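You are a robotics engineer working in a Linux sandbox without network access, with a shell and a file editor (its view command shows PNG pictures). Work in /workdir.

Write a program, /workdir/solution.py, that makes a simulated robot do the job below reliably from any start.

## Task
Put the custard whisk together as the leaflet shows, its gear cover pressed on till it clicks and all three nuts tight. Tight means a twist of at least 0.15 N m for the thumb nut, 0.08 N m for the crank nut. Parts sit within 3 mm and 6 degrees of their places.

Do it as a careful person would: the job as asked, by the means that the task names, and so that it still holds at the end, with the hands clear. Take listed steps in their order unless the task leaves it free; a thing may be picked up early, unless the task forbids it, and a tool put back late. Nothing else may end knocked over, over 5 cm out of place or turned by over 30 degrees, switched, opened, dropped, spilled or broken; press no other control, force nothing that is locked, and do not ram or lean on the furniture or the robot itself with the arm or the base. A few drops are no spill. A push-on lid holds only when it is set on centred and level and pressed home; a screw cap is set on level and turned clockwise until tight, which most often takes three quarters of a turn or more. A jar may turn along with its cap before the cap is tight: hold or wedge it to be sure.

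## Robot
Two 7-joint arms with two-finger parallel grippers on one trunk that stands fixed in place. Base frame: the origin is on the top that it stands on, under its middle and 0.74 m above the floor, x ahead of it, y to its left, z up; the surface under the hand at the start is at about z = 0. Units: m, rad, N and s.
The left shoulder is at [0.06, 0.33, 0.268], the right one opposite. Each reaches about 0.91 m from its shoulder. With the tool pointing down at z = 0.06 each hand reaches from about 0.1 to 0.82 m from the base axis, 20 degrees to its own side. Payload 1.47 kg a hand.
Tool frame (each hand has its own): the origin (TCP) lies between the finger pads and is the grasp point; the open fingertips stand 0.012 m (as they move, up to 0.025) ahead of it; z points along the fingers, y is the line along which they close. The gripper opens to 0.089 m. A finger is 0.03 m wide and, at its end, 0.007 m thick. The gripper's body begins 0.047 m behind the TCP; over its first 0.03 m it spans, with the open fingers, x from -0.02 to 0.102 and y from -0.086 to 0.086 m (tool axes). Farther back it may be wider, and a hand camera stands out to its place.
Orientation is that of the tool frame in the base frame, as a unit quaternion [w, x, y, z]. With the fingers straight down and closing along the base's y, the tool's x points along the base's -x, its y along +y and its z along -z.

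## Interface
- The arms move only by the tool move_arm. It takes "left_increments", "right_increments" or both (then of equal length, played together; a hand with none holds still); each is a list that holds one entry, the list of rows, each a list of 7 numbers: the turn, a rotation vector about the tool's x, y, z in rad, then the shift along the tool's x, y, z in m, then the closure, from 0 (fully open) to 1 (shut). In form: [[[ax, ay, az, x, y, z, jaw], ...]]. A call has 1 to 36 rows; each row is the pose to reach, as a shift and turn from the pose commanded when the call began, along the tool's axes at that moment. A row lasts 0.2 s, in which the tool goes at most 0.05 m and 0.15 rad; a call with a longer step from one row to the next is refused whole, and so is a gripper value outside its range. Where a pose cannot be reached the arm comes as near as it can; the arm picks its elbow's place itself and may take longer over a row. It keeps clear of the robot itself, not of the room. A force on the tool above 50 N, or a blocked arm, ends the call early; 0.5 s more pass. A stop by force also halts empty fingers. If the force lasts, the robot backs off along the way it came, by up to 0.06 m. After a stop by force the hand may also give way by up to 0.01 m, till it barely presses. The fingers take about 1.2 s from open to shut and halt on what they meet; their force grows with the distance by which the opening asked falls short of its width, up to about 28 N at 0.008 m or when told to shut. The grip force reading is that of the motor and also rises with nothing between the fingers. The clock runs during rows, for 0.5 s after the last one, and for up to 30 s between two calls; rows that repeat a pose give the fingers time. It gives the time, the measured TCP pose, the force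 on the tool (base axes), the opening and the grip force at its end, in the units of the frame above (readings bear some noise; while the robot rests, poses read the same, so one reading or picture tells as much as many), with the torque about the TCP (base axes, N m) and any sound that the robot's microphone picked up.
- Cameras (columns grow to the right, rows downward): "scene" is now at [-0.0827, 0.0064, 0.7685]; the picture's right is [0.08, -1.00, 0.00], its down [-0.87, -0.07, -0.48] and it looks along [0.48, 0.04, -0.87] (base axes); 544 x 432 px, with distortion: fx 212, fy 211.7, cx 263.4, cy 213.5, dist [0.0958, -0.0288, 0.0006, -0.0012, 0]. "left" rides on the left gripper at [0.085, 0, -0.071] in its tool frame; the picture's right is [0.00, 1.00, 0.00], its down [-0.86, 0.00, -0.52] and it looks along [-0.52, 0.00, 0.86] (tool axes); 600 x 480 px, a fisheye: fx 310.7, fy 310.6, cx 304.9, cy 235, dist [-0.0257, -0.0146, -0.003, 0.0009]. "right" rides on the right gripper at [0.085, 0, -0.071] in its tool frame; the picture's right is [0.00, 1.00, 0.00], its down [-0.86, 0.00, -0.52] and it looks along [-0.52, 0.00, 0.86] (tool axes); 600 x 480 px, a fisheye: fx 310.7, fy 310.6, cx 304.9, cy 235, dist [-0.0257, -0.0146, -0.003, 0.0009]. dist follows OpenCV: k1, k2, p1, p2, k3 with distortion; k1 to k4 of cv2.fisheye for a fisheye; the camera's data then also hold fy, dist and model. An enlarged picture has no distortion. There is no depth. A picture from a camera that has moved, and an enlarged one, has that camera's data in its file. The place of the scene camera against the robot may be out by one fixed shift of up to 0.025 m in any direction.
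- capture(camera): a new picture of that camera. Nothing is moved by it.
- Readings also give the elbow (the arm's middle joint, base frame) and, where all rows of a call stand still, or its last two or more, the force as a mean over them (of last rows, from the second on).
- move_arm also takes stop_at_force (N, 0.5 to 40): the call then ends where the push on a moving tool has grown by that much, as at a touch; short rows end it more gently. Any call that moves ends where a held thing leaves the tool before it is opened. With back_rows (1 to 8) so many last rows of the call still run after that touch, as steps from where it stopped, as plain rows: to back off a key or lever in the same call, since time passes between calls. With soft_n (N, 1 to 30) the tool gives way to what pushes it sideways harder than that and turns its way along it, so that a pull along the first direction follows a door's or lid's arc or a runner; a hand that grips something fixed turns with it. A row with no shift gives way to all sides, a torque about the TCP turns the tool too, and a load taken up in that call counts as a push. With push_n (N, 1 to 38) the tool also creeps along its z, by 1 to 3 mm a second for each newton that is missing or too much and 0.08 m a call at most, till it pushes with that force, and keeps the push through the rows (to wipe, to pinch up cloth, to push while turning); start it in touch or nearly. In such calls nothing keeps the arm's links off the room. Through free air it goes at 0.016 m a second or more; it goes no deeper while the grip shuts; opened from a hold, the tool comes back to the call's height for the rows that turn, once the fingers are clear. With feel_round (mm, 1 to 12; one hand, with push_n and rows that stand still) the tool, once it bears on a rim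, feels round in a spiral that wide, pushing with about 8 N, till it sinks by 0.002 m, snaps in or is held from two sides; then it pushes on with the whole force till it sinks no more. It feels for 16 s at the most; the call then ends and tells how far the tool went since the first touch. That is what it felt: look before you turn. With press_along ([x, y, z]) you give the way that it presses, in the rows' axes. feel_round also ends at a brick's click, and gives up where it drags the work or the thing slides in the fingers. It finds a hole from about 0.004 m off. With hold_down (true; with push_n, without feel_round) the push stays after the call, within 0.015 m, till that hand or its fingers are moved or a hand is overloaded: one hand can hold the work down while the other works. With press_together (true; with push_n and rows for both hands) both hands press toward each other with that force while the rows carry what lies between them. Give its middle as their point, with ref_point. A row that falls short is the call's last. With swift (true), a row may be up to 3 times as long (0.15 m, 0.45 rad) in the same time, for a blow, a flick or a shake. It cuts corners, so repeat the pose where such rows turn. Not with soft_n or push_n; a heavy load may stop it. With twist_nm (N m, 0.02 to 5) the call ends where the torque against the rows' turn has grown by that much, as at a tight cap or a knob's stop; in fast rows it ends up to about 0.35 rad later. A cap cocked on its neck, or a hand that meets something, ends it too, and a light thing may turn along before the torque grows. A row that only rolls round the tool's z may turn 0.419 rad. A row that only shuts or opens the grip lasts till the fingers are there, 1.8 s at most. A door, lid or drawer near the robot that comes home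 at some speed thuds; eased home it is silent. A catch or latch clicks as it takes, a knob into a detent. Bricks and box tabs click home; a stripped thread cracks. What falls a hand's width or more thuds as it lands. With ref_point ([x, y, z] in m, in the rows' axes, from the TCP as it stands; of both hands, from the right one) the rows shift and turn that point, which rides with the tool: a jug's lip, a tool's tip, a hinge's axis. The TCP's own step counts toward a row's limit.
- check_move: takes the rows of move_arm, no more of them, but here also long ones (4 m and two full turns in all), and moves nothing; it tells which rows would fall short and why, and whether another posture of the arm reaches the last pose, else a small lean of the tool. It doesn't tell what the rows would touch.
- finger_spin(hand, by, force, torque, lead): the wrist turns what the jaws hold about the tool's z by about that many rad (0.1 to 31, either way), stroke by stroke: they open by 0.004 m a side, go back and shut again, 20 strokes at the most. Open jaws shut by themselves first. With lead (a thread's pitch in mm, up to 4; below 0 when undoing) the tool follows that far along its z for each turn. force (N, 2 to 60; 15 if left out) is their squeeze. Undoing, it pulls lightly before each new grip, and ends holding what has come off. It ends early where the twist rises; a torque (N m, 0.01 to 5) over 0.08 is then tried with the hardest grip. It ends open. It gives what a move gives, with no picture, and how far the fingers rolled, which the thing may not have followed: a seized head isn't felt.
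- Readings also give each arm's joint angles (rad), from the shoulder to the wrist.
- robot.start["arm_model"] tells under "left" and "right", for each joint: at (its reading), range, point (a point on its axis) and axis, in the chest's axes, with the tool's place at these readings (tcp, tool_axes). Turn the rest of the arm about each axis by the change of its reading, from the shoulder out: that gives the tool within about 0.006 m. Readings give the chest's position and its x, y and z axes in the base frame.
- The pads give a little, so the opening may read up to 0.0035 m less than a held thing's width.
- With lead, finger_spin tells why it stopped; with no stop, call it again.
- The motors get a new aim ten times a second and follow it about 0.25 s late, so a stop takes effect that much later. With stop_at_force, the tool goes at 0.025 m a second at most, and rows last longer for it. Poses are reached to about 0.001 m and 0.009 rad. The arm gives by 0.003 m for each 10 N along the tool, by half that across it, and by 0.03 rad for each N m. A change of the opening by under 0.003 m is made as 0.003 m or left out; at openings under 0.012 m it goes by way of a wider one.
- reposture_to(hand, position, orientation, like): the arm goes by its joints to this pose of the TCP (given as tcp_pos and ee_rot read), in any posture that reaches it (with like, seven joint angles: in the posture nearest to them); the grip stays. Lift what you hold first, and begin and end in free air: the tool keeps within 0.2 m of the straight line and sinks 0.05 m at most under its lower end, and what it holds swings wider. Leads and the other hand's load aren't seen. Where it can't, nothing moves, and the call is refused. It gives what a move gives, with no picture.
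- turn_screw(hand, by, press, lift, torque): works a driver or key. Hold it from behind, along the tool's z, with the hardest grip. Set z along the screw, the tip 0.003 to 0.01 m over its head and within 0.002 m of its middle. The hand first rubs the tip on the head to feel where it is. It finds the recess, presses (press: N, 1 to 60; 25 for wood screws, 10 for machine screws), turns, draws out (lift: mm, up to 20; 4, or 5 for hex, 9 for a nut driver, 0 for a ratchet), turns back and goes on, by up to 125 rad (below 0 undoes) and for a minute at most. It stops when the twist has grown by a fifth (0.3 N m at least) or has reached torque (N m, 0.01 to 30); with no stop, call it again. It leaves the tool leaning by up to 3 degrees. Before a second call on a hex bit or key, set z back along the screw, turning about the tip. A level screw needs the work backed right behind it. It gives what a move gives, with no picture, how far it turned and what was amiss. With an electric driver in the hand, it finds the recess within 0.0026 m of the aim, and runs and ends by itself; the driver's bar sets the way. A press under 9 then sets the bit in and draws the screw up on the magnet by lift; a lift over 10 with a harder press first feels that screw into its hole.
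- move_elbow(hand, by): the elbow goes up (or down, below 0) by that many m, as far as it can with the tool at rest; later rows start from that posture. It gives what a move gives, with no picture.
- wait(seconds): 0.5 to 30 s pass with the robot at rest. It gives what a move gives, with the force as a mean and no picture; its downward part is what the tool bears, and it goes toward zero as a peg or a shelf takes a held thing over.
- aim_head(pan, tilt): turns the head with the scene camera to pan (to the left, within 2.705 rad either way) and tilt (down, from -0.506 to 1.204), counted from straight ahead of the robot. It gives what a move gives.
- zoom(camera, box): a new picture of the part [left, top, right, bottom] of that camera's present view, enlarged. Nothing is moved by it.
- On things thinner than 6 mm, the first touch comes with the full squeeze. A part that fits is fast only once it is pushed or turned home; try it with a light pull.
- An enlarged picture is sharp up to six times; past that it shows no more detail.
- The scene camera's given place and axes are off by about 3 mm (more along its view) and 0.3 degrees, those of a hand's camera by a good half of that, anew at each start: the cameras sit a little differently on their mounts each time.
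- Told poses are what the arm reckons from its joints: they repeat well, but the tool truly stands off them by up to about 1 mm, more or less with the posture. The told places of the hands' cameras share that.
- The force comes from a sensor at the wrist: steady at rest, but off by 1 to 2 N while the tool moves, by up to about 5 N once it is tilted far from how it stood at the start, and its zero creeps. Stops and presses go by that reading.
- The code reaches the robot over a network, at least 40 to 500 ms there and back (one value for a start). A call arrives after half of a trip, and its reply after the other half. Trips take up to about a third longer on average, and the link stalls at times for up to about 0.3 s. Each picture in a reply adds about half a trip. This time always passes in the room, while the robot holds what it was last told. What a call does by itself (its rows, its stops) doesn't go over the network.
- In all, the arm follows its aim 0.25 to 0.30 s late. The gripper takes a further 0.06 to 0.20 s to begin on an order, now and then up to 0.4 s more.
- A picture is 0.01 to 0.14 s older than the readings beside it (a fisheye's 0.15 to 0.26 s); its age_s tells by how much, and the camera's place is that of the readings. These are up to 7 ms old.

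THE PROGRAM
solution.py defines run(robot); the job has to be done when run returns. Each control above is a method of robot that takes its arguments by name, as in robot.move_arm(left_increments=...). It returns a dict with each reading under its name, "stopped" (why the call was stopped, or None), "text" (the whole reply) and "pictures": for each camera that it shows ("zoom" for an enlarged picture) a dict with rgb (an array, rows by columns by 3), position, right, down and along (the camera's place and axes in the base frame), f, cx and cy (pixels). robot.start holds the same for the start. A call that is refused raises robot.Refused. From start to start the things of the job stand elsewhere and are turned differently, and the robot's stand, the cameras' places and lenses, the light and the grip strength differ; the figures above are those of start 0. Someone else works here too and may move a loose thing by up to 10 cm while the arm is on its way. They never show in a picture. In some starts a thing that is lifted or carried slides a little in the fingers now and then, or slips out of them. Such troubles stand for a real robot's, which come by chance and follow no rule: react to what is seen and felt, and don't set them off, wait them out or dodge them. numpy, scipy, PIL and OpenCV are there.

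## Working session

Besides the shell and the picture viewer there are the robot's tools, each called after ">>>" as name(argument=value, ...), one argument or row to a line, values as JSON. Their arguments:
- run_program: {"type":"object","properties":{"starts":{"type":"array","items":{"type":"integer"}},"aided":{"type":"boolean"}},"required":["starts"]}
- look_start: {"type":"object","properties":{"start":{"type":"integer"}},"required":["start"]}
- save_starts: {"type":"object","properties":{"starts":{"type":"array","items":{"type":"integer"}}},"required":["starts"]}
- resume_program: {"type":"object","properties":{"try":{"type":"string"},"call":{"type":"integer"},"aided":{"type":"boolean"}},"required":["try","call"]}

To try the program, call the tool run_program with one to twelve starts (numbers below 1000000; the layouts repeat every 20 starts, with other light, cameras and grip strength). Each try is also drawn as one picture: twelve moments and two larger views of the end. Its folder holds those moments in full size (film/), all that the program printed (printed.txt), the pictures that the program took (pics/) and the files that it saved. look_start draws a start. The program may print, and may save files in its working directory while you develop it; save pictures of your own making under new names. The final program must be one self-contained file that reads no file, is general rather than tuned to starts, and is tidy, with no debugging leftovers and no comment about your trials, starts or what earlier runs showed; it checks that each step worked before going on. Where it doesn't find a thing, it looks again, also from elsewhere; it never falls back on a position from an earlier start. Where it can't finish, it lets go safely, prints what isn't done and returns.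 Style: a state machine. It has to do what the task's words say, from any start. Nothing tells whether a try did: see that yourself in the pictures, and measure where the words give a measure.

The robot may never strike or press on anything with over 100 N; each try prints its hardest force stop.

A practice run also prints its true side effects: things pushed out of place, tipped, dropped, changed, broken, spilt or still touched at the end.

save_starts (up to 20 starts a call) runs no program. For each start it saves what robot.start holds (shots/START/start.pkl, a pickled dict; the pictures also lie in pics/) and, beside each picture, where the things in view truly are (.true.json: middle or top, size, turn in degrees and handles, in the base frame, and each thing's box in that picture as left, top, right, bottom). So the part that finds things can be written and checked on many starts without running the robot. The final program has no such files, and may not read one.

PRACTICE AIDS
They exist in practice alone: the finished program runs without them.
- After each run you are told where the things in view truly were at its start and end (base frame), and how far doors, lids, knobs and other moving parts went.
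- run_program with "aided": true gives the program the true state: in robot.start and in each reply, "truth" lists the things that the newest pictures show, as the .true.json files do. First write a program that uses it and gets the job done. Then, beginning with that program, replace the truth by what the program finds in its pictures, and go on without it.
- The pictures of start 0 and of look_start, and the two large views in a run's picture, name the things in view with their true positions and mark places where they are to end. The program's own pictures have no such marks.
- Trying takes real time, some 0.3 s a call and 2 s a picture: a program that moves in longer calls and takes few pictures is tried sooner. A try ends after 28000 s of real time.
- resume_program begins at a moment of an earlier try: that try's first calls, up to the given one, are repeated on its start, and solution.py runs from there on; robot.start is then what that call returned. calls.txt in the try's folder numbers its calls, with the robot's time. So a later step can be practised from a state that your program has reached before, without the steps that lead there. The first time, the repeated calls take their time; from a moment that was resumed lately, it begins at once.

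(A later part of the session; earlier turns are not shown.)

View /workdir/v/a.png

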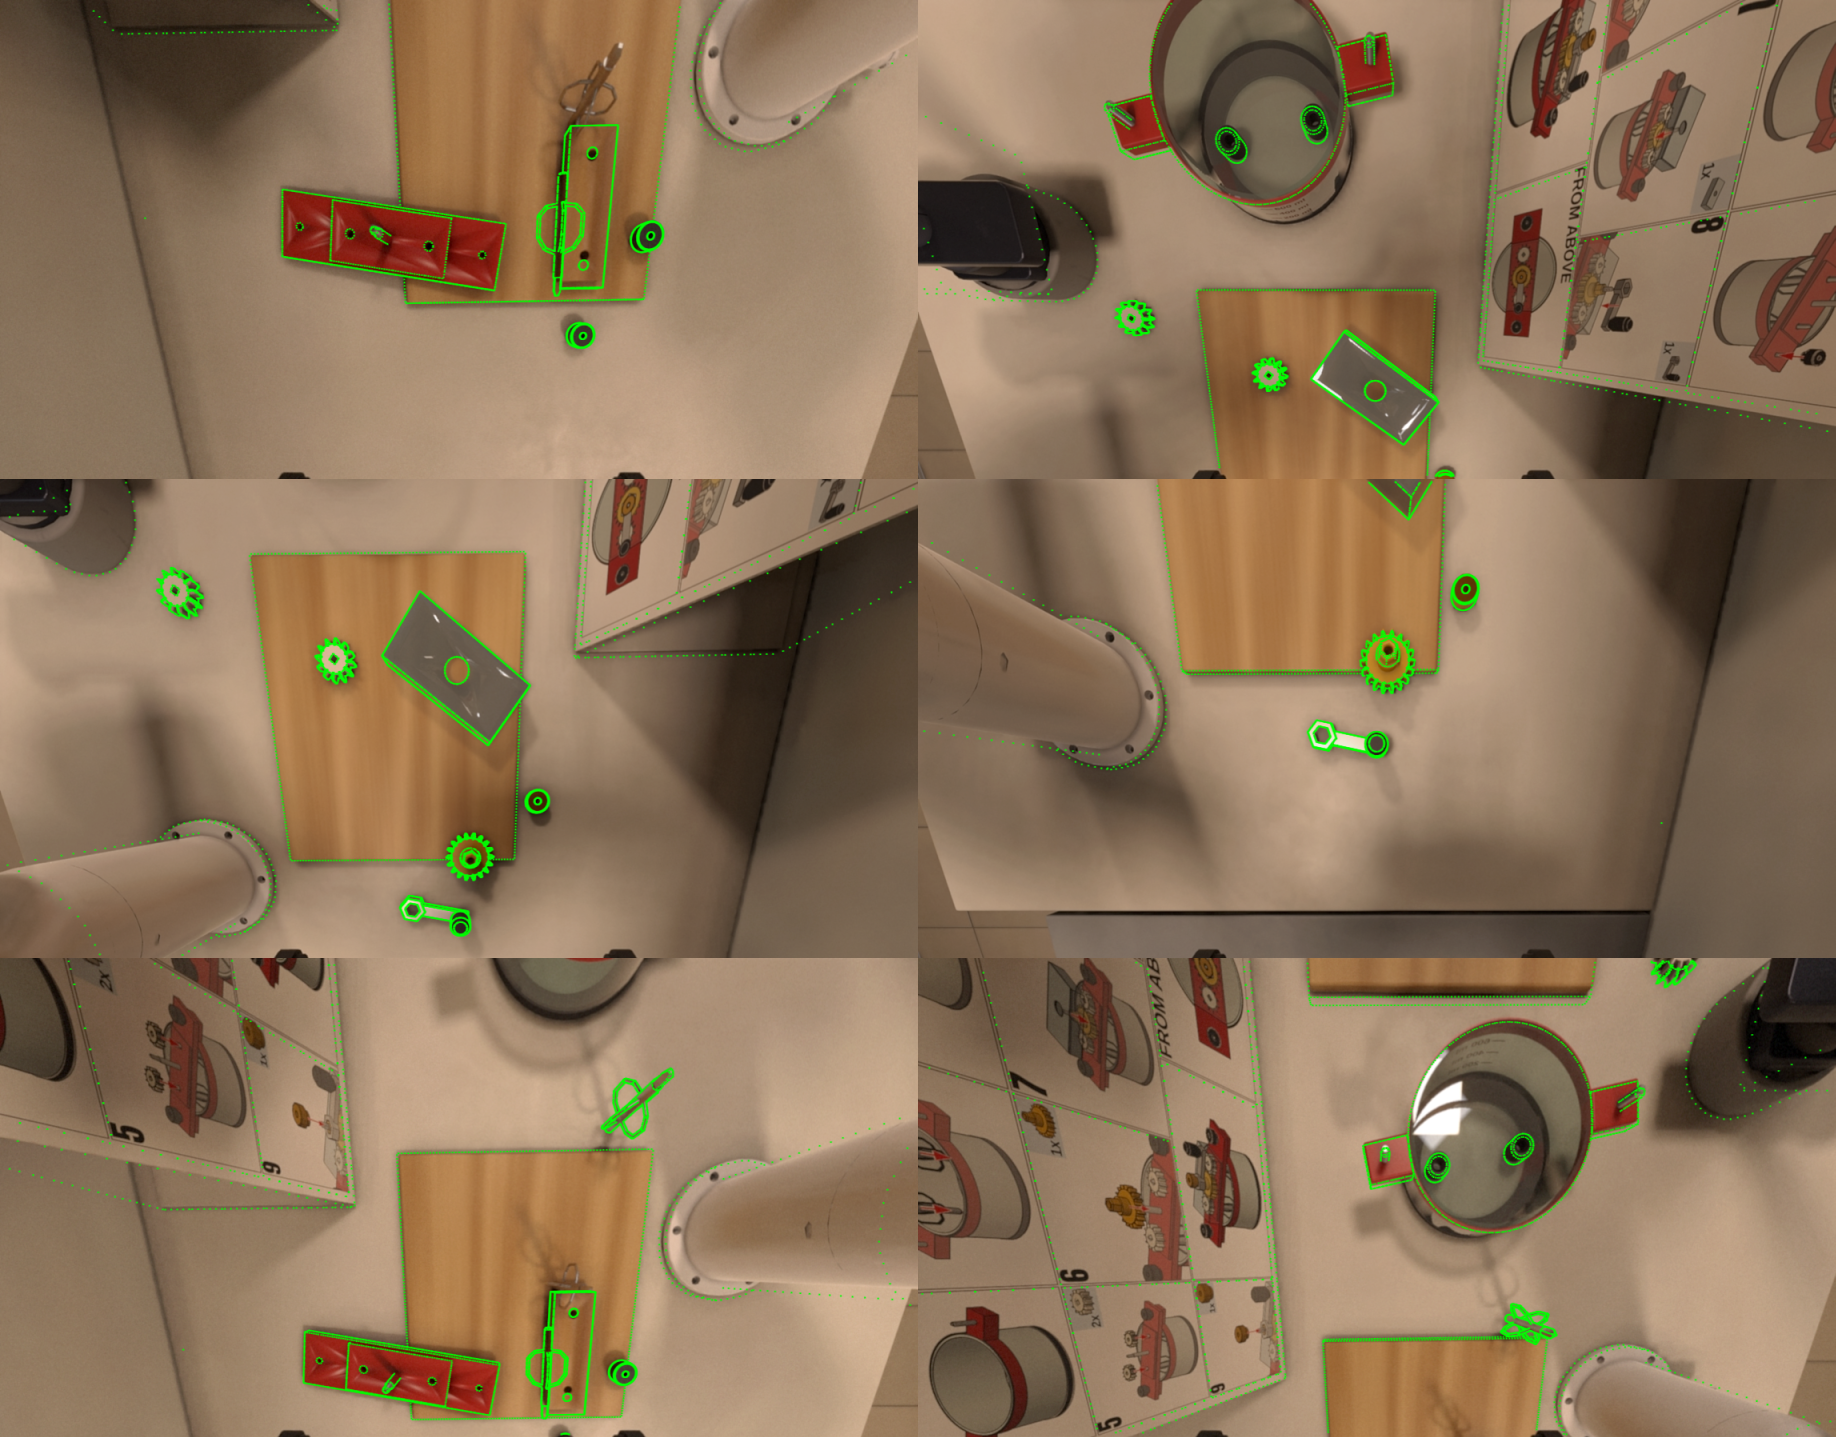

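```bash
cd /workdir && ls -la . dev tools && wc -l dev/*.py && cat dev/p0_head.py dev/p1_shape.py
```

```text
.:
total 68
drwxr-xr-x 10 agent agent  4096 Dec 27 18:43 .
drwxr-xr-x 22 root  root   4096 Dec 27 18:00 ..
drwxr-xr-x  2 agent agent  4096 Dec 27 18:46 __pycache__
drwxr-xr-x  2 agent agent  4096 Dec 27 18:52 dev
drwxr-xr-x  2 agent agent  4096 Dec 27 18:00 pics
drwxr-xr-x 19 agent agent  4096 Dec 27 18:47 runs
drwxr-xr-x 22 agent agent  4096 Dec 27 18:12 shots
-rw-r--r--  1 agent agent 28452 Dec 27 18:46 solution.py
drwxr-xr-x  3 agent agent  4096 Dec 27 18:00 start0
drwxr-xr-x  2 agent agent  4096 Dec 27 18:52 tools
drwxr-xr-x  2 agent agent  4096 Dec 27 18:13 v

dev:
total 88
drwxr-xr-x  2 agent agent  4096 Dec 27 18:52 .
drwxr-xr-x 10 agent agent  4096 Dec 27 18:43 ..
-rw-r--r--  1 agent agent  3399 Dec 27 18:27 exp_arm.py
-rw-r--r--  1 agent agent  4459 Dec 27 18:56 lib.py
-rw-r--r--  1 agent agent  2956 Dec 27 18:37 models_fit.py
-rw-r--r--  1 agent agent  3115 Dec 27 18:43 p0_head.py
-rw-r--r--  1 agent agent  5568 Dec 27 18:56 p1_shape.py
-rw-r--r--  1 agent agent  7658 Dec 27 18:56 p1b_parts.py
-rw-r--r--  1 agent agent 12407 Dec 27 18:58 p2_vision.py
-rw-r--r--  1 agent agent  7923 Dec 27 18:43 p3_arm.py
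-rw-r--r--  1 agent agent 11368 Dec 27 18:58 p4_table.py
-rw-r--r--  1 agent agent  2168 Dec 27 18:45 shim.py
-rw-r--r--  1 agent agent   846 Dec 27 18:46 x_survey.py

tools:
total 36
drwxr-xr-x  2 agent agent 4096 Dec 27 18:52 .
drwxr-xr-x 10 agent agent 4096 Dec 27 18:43 ..
-rwxr-xr-x  1 agent agent  173 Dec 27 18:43 build.sh
-rw-r--r--  1 agent agent  817 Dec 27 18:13 lay.py
-rw-r--r--  1 agent agent  712 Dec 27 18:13 mont.py
-rw-r--r--  1 agent agent 1849 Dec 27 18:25 rect.py
-rw-r--r--  1 agent agent  656 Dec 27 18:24 showlog.py
-rw-r--r--  1 agent agent  543 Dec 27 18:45 sv.py
-rw-r--r--  1 agent agent 2054 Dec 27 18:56 tfind.py
   52 dev/exp_arm.py
   68 dev/lib.py
   32 dev/models_fit.py
  122 dev/p0_head.py
  104 dev/p1_shape.py
  151 dev/p1b_parts.py
  232 dev/p2_vision.py
  158 dev/p3_arm.py
  222 dev/p4_table.py
   32 dev/shim.py
   22 dev/x_survey.py
 1195 total
"""Assembles the custard whisk with two arms.

Each part is found by its colour, measured by fitting its edges in the hand cameras' pictures, stood
upright if need be, measured again in the fingers and set in its place by sight and touch.
"""
import itertools
from dataclasses import dataclass, field
from functools import lru_cache

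import cv2
import numpy as np
from scipy.spatial import ConvexHull
from scipy.spatial.transform import Rotation

MM = 1e-3
DEG = np.pi / 180
EX, EY, EZ = np.eye(3)


class Trouble(Exception):
    """A step did not work; the state machine decides what to do about it."""


# ---------------------------------------------------------------------------------------------
# Rigid motions (4 x 4 matrices)
# ---------------------------------------------------------------------------------------------

def unit(v):
    return v / (np.linalg.norm(v, axis=-1, keepdims=True) + 1e-12)


def norm(v):
    return float(np.linalg.norm(v))


def wrap(angle, period=2 * np.pi):
    return (angle + period / 2) % period - period / 2


def turn(rotvec):
    pose = np.eye(4)
    pose[:3, :3] = cv2.Rodrigues(np.array(rotvec, float))[0]
    return pose


def shift(vector):
    pose = np.eye(4)
    pose[:3, 3] = vector
    return pose


def spin(angle):
    return turn(EZ * angle)


def frame(x, y, z, position):
    return shift(position) @ turn(Rotation.from_matrix(np.c_[x, y, z]).as_rotvec())


def placed(pose, position):
    pose = pose.copy()
    pose[:3, 3] = position
    return pose


def inverse(pose):
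    result = np.eye(4)
    result[:3, :3] = pose[:3, :3].T
    result[:3, 3] = -pose[:3, :3].T @ pose[:3, 3]
    return result


def apply(pose, points):
    return np.asarray(points) @ pose[:3, :3].T + pose[:3, 3]


def rotvec_of(pose):
    sine = np.array([pose[2, 1] - pose[1, 2], pose[0, 2] - pose[2, 0], pose[1, 0] - pose[0, 1]]) / 2
    cosine = (pose[0, 0] + pose[1, 1] + pose[2, 2] - 1) / 2
    if cosine < -0.99:
        return Rotation.from_matrix(pose[:3, :3]).as_rotvec()
    return sine / (norm(sine) + 1e-15) * np.arctan2(norm(sine), cosine)


def angle_between(a, b):
    return float(np.arctan2(norm(np.cross(a, b)), np.dot(a, b)))


def swing(a, b):
    """The rotation vector of the least turn that takes direction a to direction b."""
    axis = np.cross(a, b)
    if norm(axis) < 1e-9:
        axis = np.cross(a, EX if abs(a[0]) < 0.9 else EY)
    return unit(axis) * angle_between(a, b)


def tilt_of(pose):
    return angle_between(pose[:3, 2], EZ)


def yaw_of(pose):
    level = turn(swing(pose[:3, 2], EZ)) @ pose
    return float(np.arctan2(level[1, 0], level[0, 0]))


def heading(angle):
    return np.array([np.cos(angle), np.sin(angle), 0.0])


def gap_between(a, b):
    """Distance and angle between two poses."""
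    return norm(a[:3, 3] - b[:3, 3]), norm(rotvec_of(inverse(a) @ b))


FINGERS_DOWN = np.diag([-1.0, 1.0, -1.0, 1.0])


def tool_pose(position, yaw=0.0, pitch=0.0):
    """The tool pointing down; with pitch, its fingers lean away from the camera's side."""
    return shift(position) @ spin(yaw) @ FINGERS_DOWN @ turn(-EY * pitch)


# ---------------------------------------------------------------------------------------------
# Shapes: the edges that a camera sees of a part, and the convex lumps that hide them
# ---------------------------------------------------------------------------------------------

def circle(radius, z, count=32, phase=0.0, at=(0.0, 0.0)):
    angles = phase + np.arange(count) * 2 * np.pi / count
    return np.c_[at[0] + radius * np.cos(angles), at[1] + radius * np.sin(angles), np.full(count, z)]


def hexagon(across_flats, z, phase=0.0):
    return circle(across_flats / np.sqrt(3), z, 6, phase)


def rectangle(x0, x1, y0, y1, z):
    return np.array([[x0, y0, z], [x1, y0, z], [x1, y1, z], [x0, y1, z]], float)


def lathe(profile, count=32, at=(0.0, 0.0)):
    return [circle(radius, z, count, at=at) for radius, z in profile]


def block(x0, x1, y0, y1, z0, z1):
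    return [rectangle(x0, x1, y0, y1, z0), rectangle(x0, x1, y0, y1, z1)]


def wire(a, b, radius):
    along = shift(a) @ turn(swing(EZ, np.subtract(b, a)))
    return [apply(along, circle(radius, z, 14)) for z in (0, norm(np.subtract(b, a)))]


class Shape:
    """Made of lofts (stacks of convex loops) and rims (lines on a face), given in mm."""

    def __init__(self, lofts, rims=(), hidden=(), spacing=0.8):
        rows = [row for loops in lofts for row in self.loft_edges(loops)]
        for loop, normal in rims:
            rows.append((loop, np.roll(loop, -1, 0), *[np.tile(normal, (len(loop), 1))] * 2))
        a, b, self.face_a, self.face_b = (np.concatenate(column) for column in zip(*rows))
        self.ends = np.stack([a, b], 1) * MM
        cosine = (self.face_a * self.face_b).sum(1)
        self.sharp = (cosine < np.cos(28 * DEG)) | (np.arange(len(a)) >= len(a) - sum(len(r[0]) for r in rims))
        length = np.linalg.norm(b - a, axis=1)
        count = np.ceil(length / spacing).astype(int)
        self.edge = np.repeat(np.arange(len(a)), count)
        self.share = np.concatenate([(np.arange(n) + 0.5) / n for n in count])[:, None]
        self.points = (a[self.edge] * (1 - self.share) + b[self.edge] * self.share) * MM
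        self.tangents = unit(b - a)[self.edge]
        self.lengths = (length / np.maximum(count, 1))[self.edge]
        self.lumps = [np.vstack(loops[i:i + 2]) * MM
                      for loops in (*lofts, *hidden) for i in range(len(loops) - 1)]
        planes = [np.unique(ConvexHull(lump).equations.round(6), axis=0) for lump in self.lumps]
        self.planes = np.vstack(planes).astype(np.float32)
        self.first_plane = np.cumsum([0] + [len(p) for p in planes[:-1]])
        corners = np.vstack(self.lumps)
        self.corners = corners[ConvexHull(corners).vertices]
        self.middle = (corners.min(0) + corners.max(0)) / 2
        self.radius = float(np.linalg.norm(self.corners - self.middle, axis=1).max())
        bulkiest = max(self.lumps, key=lambda lump: ConvexHull(lump).volume)
        self.core = bulkiest.mean(0) + (bulkiest - bulkiest.mean(0)) * np.resize([0.5, 0.8, 0.7], len(bulkiest))[:, None]
        self.templates = {}

    @staticmethod
    def loft_edges(loops):
        up = unit(loops[-1].mean(0) - loops[0].mean(0))
        faces = [np.tile(-up, (len(loops[0]), 1))]
        for low, high in zip(loops, loops[1:]):
            faces.append(unit(np.cross(np.roll(low, -1, 0) - low, high - low)))
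            yield low, high, np.roll(faces[-1], 1, 0), faces[-1]
        faces.append(-faces[0])
        for loop, below, above in zip(loops, faces, faces[1:]):
            yield loop, np.roll(loop, -1, 0), below, above

    def hides(self, points, eye):
        """Which of the points this shape hides from the eye (all in the shape's frame)."""
        points = np.asarray(points, np.float32).reshape(-1, 3)
        height = points @ self.planes[:, :3].T + self.planes[:, 3]
        rate = (self.planes[:, :3] @ eye + self.planes[:, 3]).astype(np.float32) - height
        crossing = -height / np.where(np.abs(rate) < 1e-9, 1e-9, rate)
        enter = np.maximum.reduceat(np.where(rate < 0, crossing, 0), self.first_plane, 1)
        leave = np.minimum.reduceat(np.where(rate >= 0, crossing, 1), self.first_plane, 1)
        return (np.maximum(enter, 0) < np.minimum(leave, 1)).any(1)

    def seen_from(self, eye, most=700):
        """Indices of the edge points that the eye sees, and the length of edge (mm) that each stands for."""
        sight = eye - self.ends.mean(1)
        front_a, front_b = (self.face_a * sight).sum(1) > 0, (self.face_b * sight).sum(1) > 0
        weight = np.where(front_a != front_b, 1.0, 0.6 * (self.sharp & front_a))[self.edge]
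        weight *= self.lengths * np.linalg.norm(np.cross(self.tangents, unit(eye - self.points)), axis=1)
        total = np.cumsum(weight)
        index, count = np.unique(np.searchsorted(total, (np.arange(most) + 0.5) / most * total[-1]),
                                 return_counts=True)
        outward = unit(self.face_a + self.face_b)[self.edge[index]]
        free = ~self.hides(self.points[index] + 0.12 * MM * outward, eye)
        return index[free], count[free] * total[-1] / most

    def template(self, direction):
        """A few edge points as seen from afar in about this direction."""
        key = tuple(np.round(direction * 5).astype(int))
        if key not in self.templates:
            index, weight = self.seen_from(self.middle + 0.25 * unit(np.array(key, float)), 220)
            self.templates[key] = self.points[index] - self.middle, self.tangents[index], weight / weight.sum()
        return self.templates[key]
```

```bash
cd /workdir && cat dev/p1b_parts.py dev/p2_vision.py
```

```text
# ---------------------------------------------------------------------------------------------
# The gripper
# ---------------------------------------------------------------------------------------------

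WIDEST = 88.8 * MM


def tip_reach(opening):
    """How far the fingertips stand ahead of the TCP; they swing forward on their links as they shut."""
    return np.sqrt((55 * MM) ** 2 - (opening / 2 - 9 * MM) ** 2) - 31.5 * MM


@lru_cache(None)
def hand_boxes(opening):
    """The hand at an opening (mm) as boxes in the tool's frame: x0, x1, y0, y1, z0, z1 in mm."""
    y, z = opening / 2, tip_reach(opening * MM) / MM
    finger = [(-15, 15, y, y + 8.5, z - 14, z), (-15, 15, y, y + 13, z - 38, z - 14),
              (-17, 17, y + 2, y + 24, z - 51, z - 38), (-20, 20, y + 4, y + 36, z - 75, z - 51)]
    other = [(x0, x1, -y1, -y0, z0, z1) for x0, x1, y0, y1, z0, z1 in finger]
    body = [(-21, 21, -62, 62, -77, -47), (-40, 40, -66, 66, -150, -77), (40, 104, -46, 46, -150, -52),
            (-46, 46, -46, 46, -260, -150)]
    return np.array(finger + other + body, float)


@lru_cache(None)
def hand_shape(opening):
    return Shape([block(*(box + [-1, 1, -1, 1, -1, 1])) for box in hand_boxes(opening)[:10]], spacing=100)


# ---------------------------------------------------------------------------------------------
# The whisk's parts and what else stands on the table (mm; z up from each thing's underside)
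# ---------------------------------------------------------------------------------------------

def teeth(root, count, phase):
    def section(z, share, tip):
        side = np.array([[root - 1, 1.63 * share, z], [root + 2.6, 1.63 * share, z], [tip, 0.63 * share, z]])
        return np.vstack([side * [1, -1, 1], side[::-1]])

    tooth = [section(0, 0.37, root + 4.55), section(2, 1, root + 5.05),
             section(10, 1, root + 5.05), section(12, 0.37, root + 4.55)]
    return [[apply(spin(phase + k * 2 * np.pi / count), loop) for loop in tooth] for k in range(count)]


def nut_shape(radius, boss, height):
    profile = [(boss, 0), (boss, 5.2), (radius, 5.9), (radius, height - 0.7), (radius - 0.8, height)]
    return Shape([lathe(profile)], [(circle(3.3, height), EZ), (circle(3.3, 0), -EZ)])


def beater_shape():
    loop = [(3, 24), (13, 25.3), (19.5, 32.3), (19.5, 50), (13, 60), (3, 64)]
    wires = [wire(*[heading(angle) * radius + EZ * z for radius, z in ends], 1.25)
             for angle in np.radians([45, 135, 225, 315]) for ends in zip(loop, loop[1:])]
    tip = [circle(3.93, 85.5, 4), circle(3.93, 98, 4), circle(1.63, 102, 4)]
    return Shape([lathe([(3, 0), (3.95, 1.2), (3.95, 85.5)], 24), tip, *wires])


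def bridge_shape():
    holes = [(circle(radius, z, at=(side * x, 0)), EZ)
             for radius, x, z in ((3.2, STUD_X, 10), (4.17, SOCKET_X, 14)) for side in (1, -1)]
    return Shape([block(-105, 105, -29, 29, 0, 10), block(-55.3, 55.3, -26, 26, 10, 14),
                  lathe([(4, 14), (4, 48.3)], 24), lathe([(3, 48.3), (3, 60.8), (2, 62.3)], 24)], holes)


def jar_shape():
    lofts, rims = [], [(circle(68.7, LUG_TOP, 72), EZ)]
    for side in (1, -1):
        lofts += [block(*sorted((side * 68, side * 101.8)), -13.75, 13.75, 66.5, LUG_TOP),
                  lathe([(3, LUG_TOP), (3, 103.5), (2, 105)], 24, (side * STUD_X, 0)),
                  lathe([(9.9, SOCKET_FLOOR), (9.9, SOCKET_TOP)], at=(side * SOCKET_X, 0))]
        rims.append((circle(7.4, SOCKET_TOP, at=(side * SOCKET_X, 0)), EZ))
    ring = [[apply(spin(k * np.pi / 10), loop) for loop in block(65, 68.4, -10.8, 10.8, 65, LUG_TOP - 0.5)]
            for k in range(20)]
    return Shape(lofts, rims, ring)


def leaflet_shape():
    """A sheet that leans back on a prop; its origin is the middle of its lower edge."""
    def on_sheet(*points):
        return np.array([[up * np.cos(62 * DEG), across, up * np.sin(62 * DEG)] for across, up in points])

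    lines = [on_sheet((-202, up), (202, up)) for up in (8, 98, 188)]
    lines += [on_sheet((across, low), (across, high)) for across, low, high in
              ((-202, 8, 278), (-101, 98, 278), (-50.5, 8, 98), (0, 98, 278), (101, 8, 278), (202, 8, 278))]
    body = [rectangle(1, 193, -210, 210, 0), rectangle(142, 146, -210, 210, 265)]
    return Shape([body], [(line, np.array([-0.883, 0, 0.469])) for line in lines], spacing=3)


STUD_X, SOCKET_X, LUG_TOP, SOCKET_TOP, SOCKET_FLOOR = 88, 37.5, 81.5, 28.5, 10.5
SHAPES = {
    "jar": jar_shape(),
    "beater": beater_shape(),
    "bridge": bridge_shape(),
    "thumb nut": nut_shape(12.3, 7.75, 18),
    "crank nut": nut_shape(11.3, 7.95, 16),
    "small gear": Shape([lathe([(12, 0), (12, 12)]), *teeth(12, 12, 15 * DEG)], [(circle(4.3, 12, 4), EZ)]),
    "large gear": Shape([lathe([(19.5, 0), (19.5, 12)]), lathe([(10, 12), (10, 23)]),
                         [hexagon(14, 23), hexagon(14, 33.5), hexagon(11.8, 35)], *teeth(19.5, 18, 0)]),
    "cover": Shape([block(-59.1, 59.1, -29, 29, 0, 25)], [(circle(10.55, 25), EZ)]),
    "crank": Shape([[hexagon(24.2, 0), hexagon(24.2, 12)], block(10, 62, -6.3, 6.3, 0, 8),
                    lathe([(5.8, 8), (10.4, 16), (10.4, 36), (7, 40)], at=(54, 0))],
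                   [(hexagon(14.6, 12), EZ), (hexagon(14.6, 0), -EZ)]),
    "board": Shape([block(-120, 120, -135, 135, 0, 10)], spacing=3),
    "leaflet": leaflet_shape(),
    "wall": Shape([block(0, 50, -900, 900, 0, 600)], spacing=1000),
    "arm base": Shape([lathe([(65, 0), (65, 12)], 16), lathe([(52, 12), (52, 200)], 16),
                       lathe([(62, 200), (62, 300)], 16)], spacing=8),
    "mast": Shape([lathe([(50, 0), (50, 70)], 16), block(-110, 55, -45, 55, 70, 150),
                   lathe([(30, 150), (30, 300)], 12, (-50, 0))], spacing=8),
    "block": Shape([block(-20, 20, -65, 65, 0, 18)], [(circle(4.3, 18, at=(0, y)), EZ) for y in (45, -45)]),
}


def rests(azimuths, *bases, period=360):
    """Orientations: each base one, turned round the vertical in so many steps."""
    return [spin(k * period * DEG / azimuths) @ base for base in bases for k in range(azimuths)]


def leaning(tilts, rolls=(0,), step=20):
    """Orientations of a round part whose axis leans by these angles, to any side."""
    return [pose for tilt in tilts for pose in rests(max(1, round(360 * np.sin(tilt * DEG) / step)),
                                                     *[turn(EY * tilt * DEG) @ spin(roll * DEG) for roll in rolls])]


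@dataclass
class Kind:
    """What there is to know of a loose part to find it."""
    count: int
    tint: str
    spread: float
    slack: float
    rests: list
    key: Shape = None
    pitch: float = 0.0


NUT_RESTS = leaning((0, 20, 40, 62, 90, 115, 140, 160, 180))
ON_EDGE = turn(EX * np.pi / 2)
KINDS = {
    "bridge": Kind(1, "red", 40 * MM, 45 * MM, rests(72, np.eye(4), period=180)),
    "large gear": Kind(1, "yellow", 12 * MM, 10 * MM, leaning((0, 14, 28, 45, 120), (0, 6.7, 13.3), 16),
                       Shape([[hexagon(14, 23), hexagon(14, 33.5), hexagon(11.8, 35)]]), 20 * DEG),
    "cover": Kind(1, "blue", 22 * MM, 30 * MM, rests(45, np.eye(4), period=180)),
    "crank": Kind(1, "dark", 7 * MM, 40 * MM, rests(45, np.eye(4), ON_EDGE, ON_EDGE.T, turn(EY * 153 * DEG))),
    "crank nut": Kind(1, "yellow", 7 * MM, 9 * MM, NUT_RESTS),
    "thumb nut": Kind(2, "dark", 7 * MM, 9 * MM, NUT_RESTS),
    "beater": Kind(2, "busy", 12 * MM, 25 * MM, leaning((0,), (0, 22, 45, 67)) + leaning((70, 92, 114), (0, 45), 6)),
    "small gear": Kind(2, "busy", 9 * MM, 12 * MM, leaning((0, 15, 30, 45, 90), (0, 7.5, 15, 22.5), 16),
                       Shape([], [(circle(4.3, 12, 4), EZ)], [lathe([(12, 0), (12, 12)])]), 30 * DEG),
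}


# ---------------------------------------------------------------------------------------------
# Pictures, and fitting a shape's edges to them
# ---------------------------------------------------------------------------------------------

class View:
    """A picture without distortion and its camera's pose (x right, y down, z along the view)."""

    def __init__(self, rgb, camera, focal, centre, blockers=(), white=None):
        self.rgb, self.camera, self.focal, self.centre = rgb, camera, focal, np.array(centre, float)
        self.blockers, self.white = list(blockers), white
        self.maps = {}

    def behind(self, blockers):
        """The same picture, with more shapes that may stand in the way."""
        view = View(self.rgb, self.camera, self.focal, self.centre, self.blockers + blockers, self.white)
        view.maps = self.maps
        return view

    @property
    def eye(self):
        return self.camera[:3, 3]

    def project(self, points):
        local = apply(inverse(self.camera), points)
        depth = np.maximum(local[..., 2:], 1e-3)
        return self.centre + self.focal * local[..., :2] / depth, depth[..., 0]

    def ray(self, pixels):
        flat = (np.asarray(pixels, float) - self.centre) / self.focal
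        return unit(np.concatenate([flat, np.ones_like(flat[..., :1])], -1) @ self.camera[:3, :3].T)

    def on_plane(self, pixels, height):
        ray = self.ray(pixels)
        return self.eye + ray * (height - self.eye[2]) / np.minimum(ray[..., 2:], -1e-3)

    def inside(self, pixels, border=3):
        return ((pixels > border) & (pixels < np.array(self.rgb.shape[1::-1]) - 1 - border)).all(-1)

    def sees(self, points):
        free = self.inside(self.project(points)[0])
        for shape, pose in self.blockers:
            middle = apply(pose, shape.middle) - self.eye
            near = free & (np.linalg.norm(np.cross(unit(points - self.eye), middle), axis=1) < shape.radius)
            if near.any():
                local = inverse(pose)
                free[near] = ~shape.hides(apply(local, points[near]), apply(local, self.eye))
        return free

    def tensor(self, blur):
        """The colour gradient's outer product at each pixel."""
        if blur not in self.maps:
            image = cv2.GaussianBlur(np.log(self.rgb.astype(np.float32) + 20), (0, 0), blur)
            gx, gy = (cv2.Sobel(image, cv2.CV_32F, *order, scale=blur / 8) for order in ((1, 0), (0, 1)))
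            self.maps[blur] = np.dstack([(gx * gx).mean(2), (gx * gy).mean(2), (gy * gy).mean(2)])
        return self.maps[blur]

    def silhouette(self, shapes):
        mask = np.zeros(self.rgb.shape[:2], np.uint8)
        for shape, pose in shapes:
            for lump in shape.lumps if len(shape.lumps) < 11 else [shape.corners]:
                pixels = np.clip(self.project(apply(pose, lump))[0], -2e4, 2e4)
                cv2.fillConvexPoly(mask, cv2.convexHull(pixels.astype(np.int32)), 1)
        return mask

    def chroma(self):
        """Each pixel's red and blue against its green, and its green, as logarithms."""
        red, green, blue = cv2.split(np.log(cv2.GaussianBlur(self.rgb.astype(np.float32), (0, 0), 1.2) + 4))
        return red - green, blue - green, green

    def tint(self, name):
        """From 0 to 1, where the picture has this colour; busy is where edges run in all directions."""
        if name not in self.maps:
            warm, cool, light = self.chroma()
            warm, cool = warm - self.white[0], cool - self.white[1]
            per_mm = MM * self.focal / self.eye[2]
            small = cv2.resize(light, None, fx=0.25 / per_mm, fy=0.25 / per_mm, interpolation=cv2.INTER_AREA)
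            light -= cv2.resize(cv2.morphologyEx(small, cv2.MORPH_CLOSE, np.ones((11, 11))), light.shape[::-1])
            red = warm > 0.7
            yellow = ~red & (cool < np.clip(-0.2 - 1.6 * warm, -0.68, -0.3))
            dark = (light < -0.7) & (cool > -0.2) & (warm < 0.2)
            tensor = self.tensor(1.1)
            tensor = tensor / (tensor[..., :1] + tensor[..., 2:] + 0.045 ** 2)
            xx, xy, yy = cv2.split(cv2.GaussianBlur(tensor, (0, 0), min(3 * per_mm, 8)))
            tints = {"red": red, "yellow": yellow, "dark": dark, "blue": ~dark & (cool - warm > 0.08),
                     "ivory": (light > -0.4) & (np.abs(warm) < 0.1) & (np.abs(cool) < 0.15),
                     "wood": ~red & ~yellow & (warm > 0.1) & (cool < -0.2),
                     "busy": np.clip(5 * (xx + yy - np.hypot(xx - yy, 2 * xy)) - 0.15, 0, 1)}
            self.maps.update({key: tint.astype(np.float32) for key, tint in tints.items()})
        return self.maps[name]

    def aimed(self, point, reach, size):
        """The part of the picture round a point, as a camera aimed at that point would take it."""
        camera = placed(turn(swing(self.camera[:3, 2], point - self.eye)) @ self.camera, self.eye)
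        view = View(None, camera, size / 2 * norm(point - self.eye) / reach, [size / 2] * 2, self.blockers, self.white)
        grid = np.dstack(np.meshgrid(np.arange(size), np.arange(size)))
        pixels = self.project(self.eye + view.ray(grid))[0].astype(np.float32)
        shrink = np.linalg.norm(pixels[size // 2, size // 2 + 1] - pixels[size // 2, size // 2])
        rgb = cv2.GaussianBlur(self.rgb, (0, 0), max(0.4 * shrink, 0.3))
        view.rgb = cv2.remap(rgb, pixels, None, cv2.INTER_LINEAR, borderMode=cv2.BORDER_REPLICATE)
        return view


def edge_strength(tensor, nx, ny):
    """The gradient across an edge with this normal, less that along it."""
    xx, xy, yy = tensor[..., 0], tensor[..., 1], tensor[..., 2]
    across = np.maximum(xx * nx * nx + 2 * xy * nx * ny + yy * ny * ny, 0)
    return np.sqrt(across) - 1.3 * np.sqrt(np.maximum(xx + yy - across, 0))


def match_edges(view, pixels, normals, reach):
    """For each pixel, the offset along its normal to the likeliest edge, and how clear that edge is."""
    blur = 1.1 if reach < 5 else 1.8 if reach < 12 else 3.0
    step = 0.6 * blur
    offsets = np.arange(-int(reach / step) - 1, int(reach / step) + 2) * step
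    line = (pixels[:, None] + offsets[None, :, None] * normals[:, None]).astype(np.float32)
    tangent = (normals[:, None, ::-1] * [1, -1] * 1.5 * blur).astype(np.float32)
    tensor = sum(cv2.remap(view.tensor(blur), line + k * tangent, None, cv2.INTER_LINEAR) for k in (-1, 0, 1)) / 3
    strength = edge_strength(tensor, normals[:, :1], normals[:, 1:])
    left, middle, right = strength[:, :-2], strength[:, 1:-1], strength[:, 2:]
    clear = np.where((middle >= left) & (middle > right) & (middle > 0.004), middle / (np.abs(middle) + 0.02), 0)
    best = (clear * np.exp(-1.2 * (offsets[1:-1] / reach) ** 2)).argmax(1)
    rows = np.arange(len(best))
    left, middle, right = left[rows, best], middle[rows, best], right[rows, best]
    finer = 0.5 * (left - right) / np.minimum(left + right - 2 * middle, -1e-9)
    return offsets[best + 1] + np.clip(finer, -0.5, 0.5) * step, clear[rows, best]


@dataclass
class Fit:
    pose: np.ndarray
    scores: np.ndarray
    lengths: np.ndarray
    slips: np.ndarray

    @property
    def score(self):
        """The share of the edges in sight that were found."""
        return float(np.average(self.scores, weights=self.lengths + 1e-6))

    @property
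    def support(self):
        """The length of edge found, less a toll on that looked for; this ranks poses of one part."""
        return float(np.mean(self.lengths * (self.scores - 0.25)))


def visible_edges(shape, pose, view, most, least=0.3):
    index, weight = shape.seen_from(apply(inverse(pose), view.eye), most)
    free = view.sees(apply(pose, shape.points[index]))
    length = max(weight[free].sum(), least * weight.sum(), 1e-9)
    return index[free], weight[free] / length, length


def edge_normals(view, points, tangents):
    pixels, depth = view.project(points)
    along = unit(view.project(points + 0.1 * MM * tangents)[0] - pixels)
    return pixels, along[:, ::-1] * [1, -1], depth


def fit_edges(shape, pose, views, reach=3 * MM, loose=(10 * MM, 20 * DEG), axes=np.eye(3), play=0.3 * MM, most=600):
    """Moves the shape until its edges lie on those in the views.

    reach: how far off the first pose may be. loose: the spread allowed round it, as shift and turn (one value
    or three, along the given axes). play: how far each view's camera may stand off its told place.
    """
    first, count = pose, 6 + 2 * len(views)
    spread = np.r_[np.ones(3) * loose[0], np.ones(3) * loose[1]]
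    prior = np.zeros((count, count))
    prior[:6, :6] = np.kron(np.eye(2), axes) @ np.diag(spread ** -2) @ np.kron(np.eye(2), axes).T
    prior[6:, 6:] = np.eye(count - 6) * play ** -2
    slips, scores = np.zeros((len(views), 2)), np.zeros(len(views))
    for stage, share in enumerate((1, 1, 0.7, 0.5, 0.35, 0.25, 0.15, 0.1, 0, 0)):
        if stage % 3 == 0:
            seen = [visible_edges(shape, pose, view, most) for view in views]
        pivot = apply(pose, shape.middle)
        terms = []
        for k, (view, (index, weight, _)) in enumerate(zip(views, seen)):
            if len(index) < 5:
                scores[k] = 0.0
                continue
            points = apply(pose, shape.points[index])
            pixels, normals, depth = edge_normals(view, points, shape.tangents[index] @ pose[:3, :3].T)
            scale = view.focal / depth
            window = max(share * reach * scale.mean(), 2.2, 0.25 * MM * scale.mean())
            offset, clear = match_edges(view, pixels + slips[k] * scale.mean(), normals, window)
            scores[k] = float(weight @ (clear * np.exp(-(offset / window / 0.55) ** 2)))
            slope = (pixels - view.centre) / view.focal
            push = np.c_[normals, -(normals * slope).sum(1)] @ view.camera[:3, :3].T
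            jacobian = np.zeros((len(index), count))
            jacobian[:, :6] = np.c_[push, np.cross(points - pivot, push)]
            jacobian[:, 6 + 2 * k:8 + 2 * k] = normals
            terms.append((jacobian, offset / scale, weight * clear, 0.35 * window / scale.mean()))
        state = np.r_[pivot - apply(first, shape.middle), rotvec_of(pose @ first.T), slips.ravel()]
        step = np.zeros(count)
        for _ in range(4):
            hessian, gradient = prior.copy(), -prior @ state
            for jacobian, offset, weight, noise in terms:
                weight = 60 * weight / (noise ** 2 + (offset - jacobian @ step) ** 2)
                hessian += jacobian.T @ (jacobian * weight[:, None])
                gradient += jacobian.T @ (offset * weight)
            step = np.linalg.solve(hessian, gradient)
        pose = shift(pivot + step[:3]) @ turn(step[3:6]) @ shift(-pivot) @ pose
        slips += step[6:].reshape(-1, 2)
    return Fit(pose, scores, np.array([length for _, _, length in seen]), slips)


def stitched(left, right):
    """One wide picture from two enlarged ones that were taken from the same place."""
    spans = [(np.array([[0, 0], view.rgb.shape[1::-1]]) - view.centre) * left.focal / view.focal for view in (left, right)]
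    low = np.array([spans[0][0, 0], max(span[0, 1] for span in spans)])
    size = (np.array([spans[1][1, 0], min(span[1, 1] for span in spans)]) - low - 1).astype(int)
    halves = []
    for view in (left, right):
        scale = left.focal / view.focal
        halves.append(cv2.warpAffine(view.rgb, np.c_[np.eye(2) * scale, -low - view.centre * scale], tuple(size)))
    first, last = int(spans[1][0, 0] - low[0]) + 3, int(spans[0][1, 0] - low[0]) - 3
    gain = np.sqrt(halves[1][:, first:last].mean((0, 1)) / halves[0][:, first:last].mean((0, 1)))
    share = np.clip((np.arange(size[0]) - first) / (last - first), 0, 1)[None, :, None]
    rgb = np.clip(halves[0] * gain * (1 - share) + halves[1] / gain * share, 0, 255).astype(np.uint8)
    return View(rgb, left.camera, left.focal, -low, left.blockers, left.white)


def table_colour(views):
    """The bare table's chroma: that of the bluer half of what the views show of the work area."""
    samples = []
    for view in views:
        pixels = view.project(GRID[::3, ::3].reshape(-1, 3))[0]
        columns, rows = pixels[view.inside(pixels)].astype(int).T
        samples.append(np.c_[tuple(plane[rows, columns] for plane in view.chroma()[:2])])
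    samples = np.vstack(samples)
    return np.median(samples[samples[:, 1] > np.percentile(samples[:, 1], 45)], axis=0)
```

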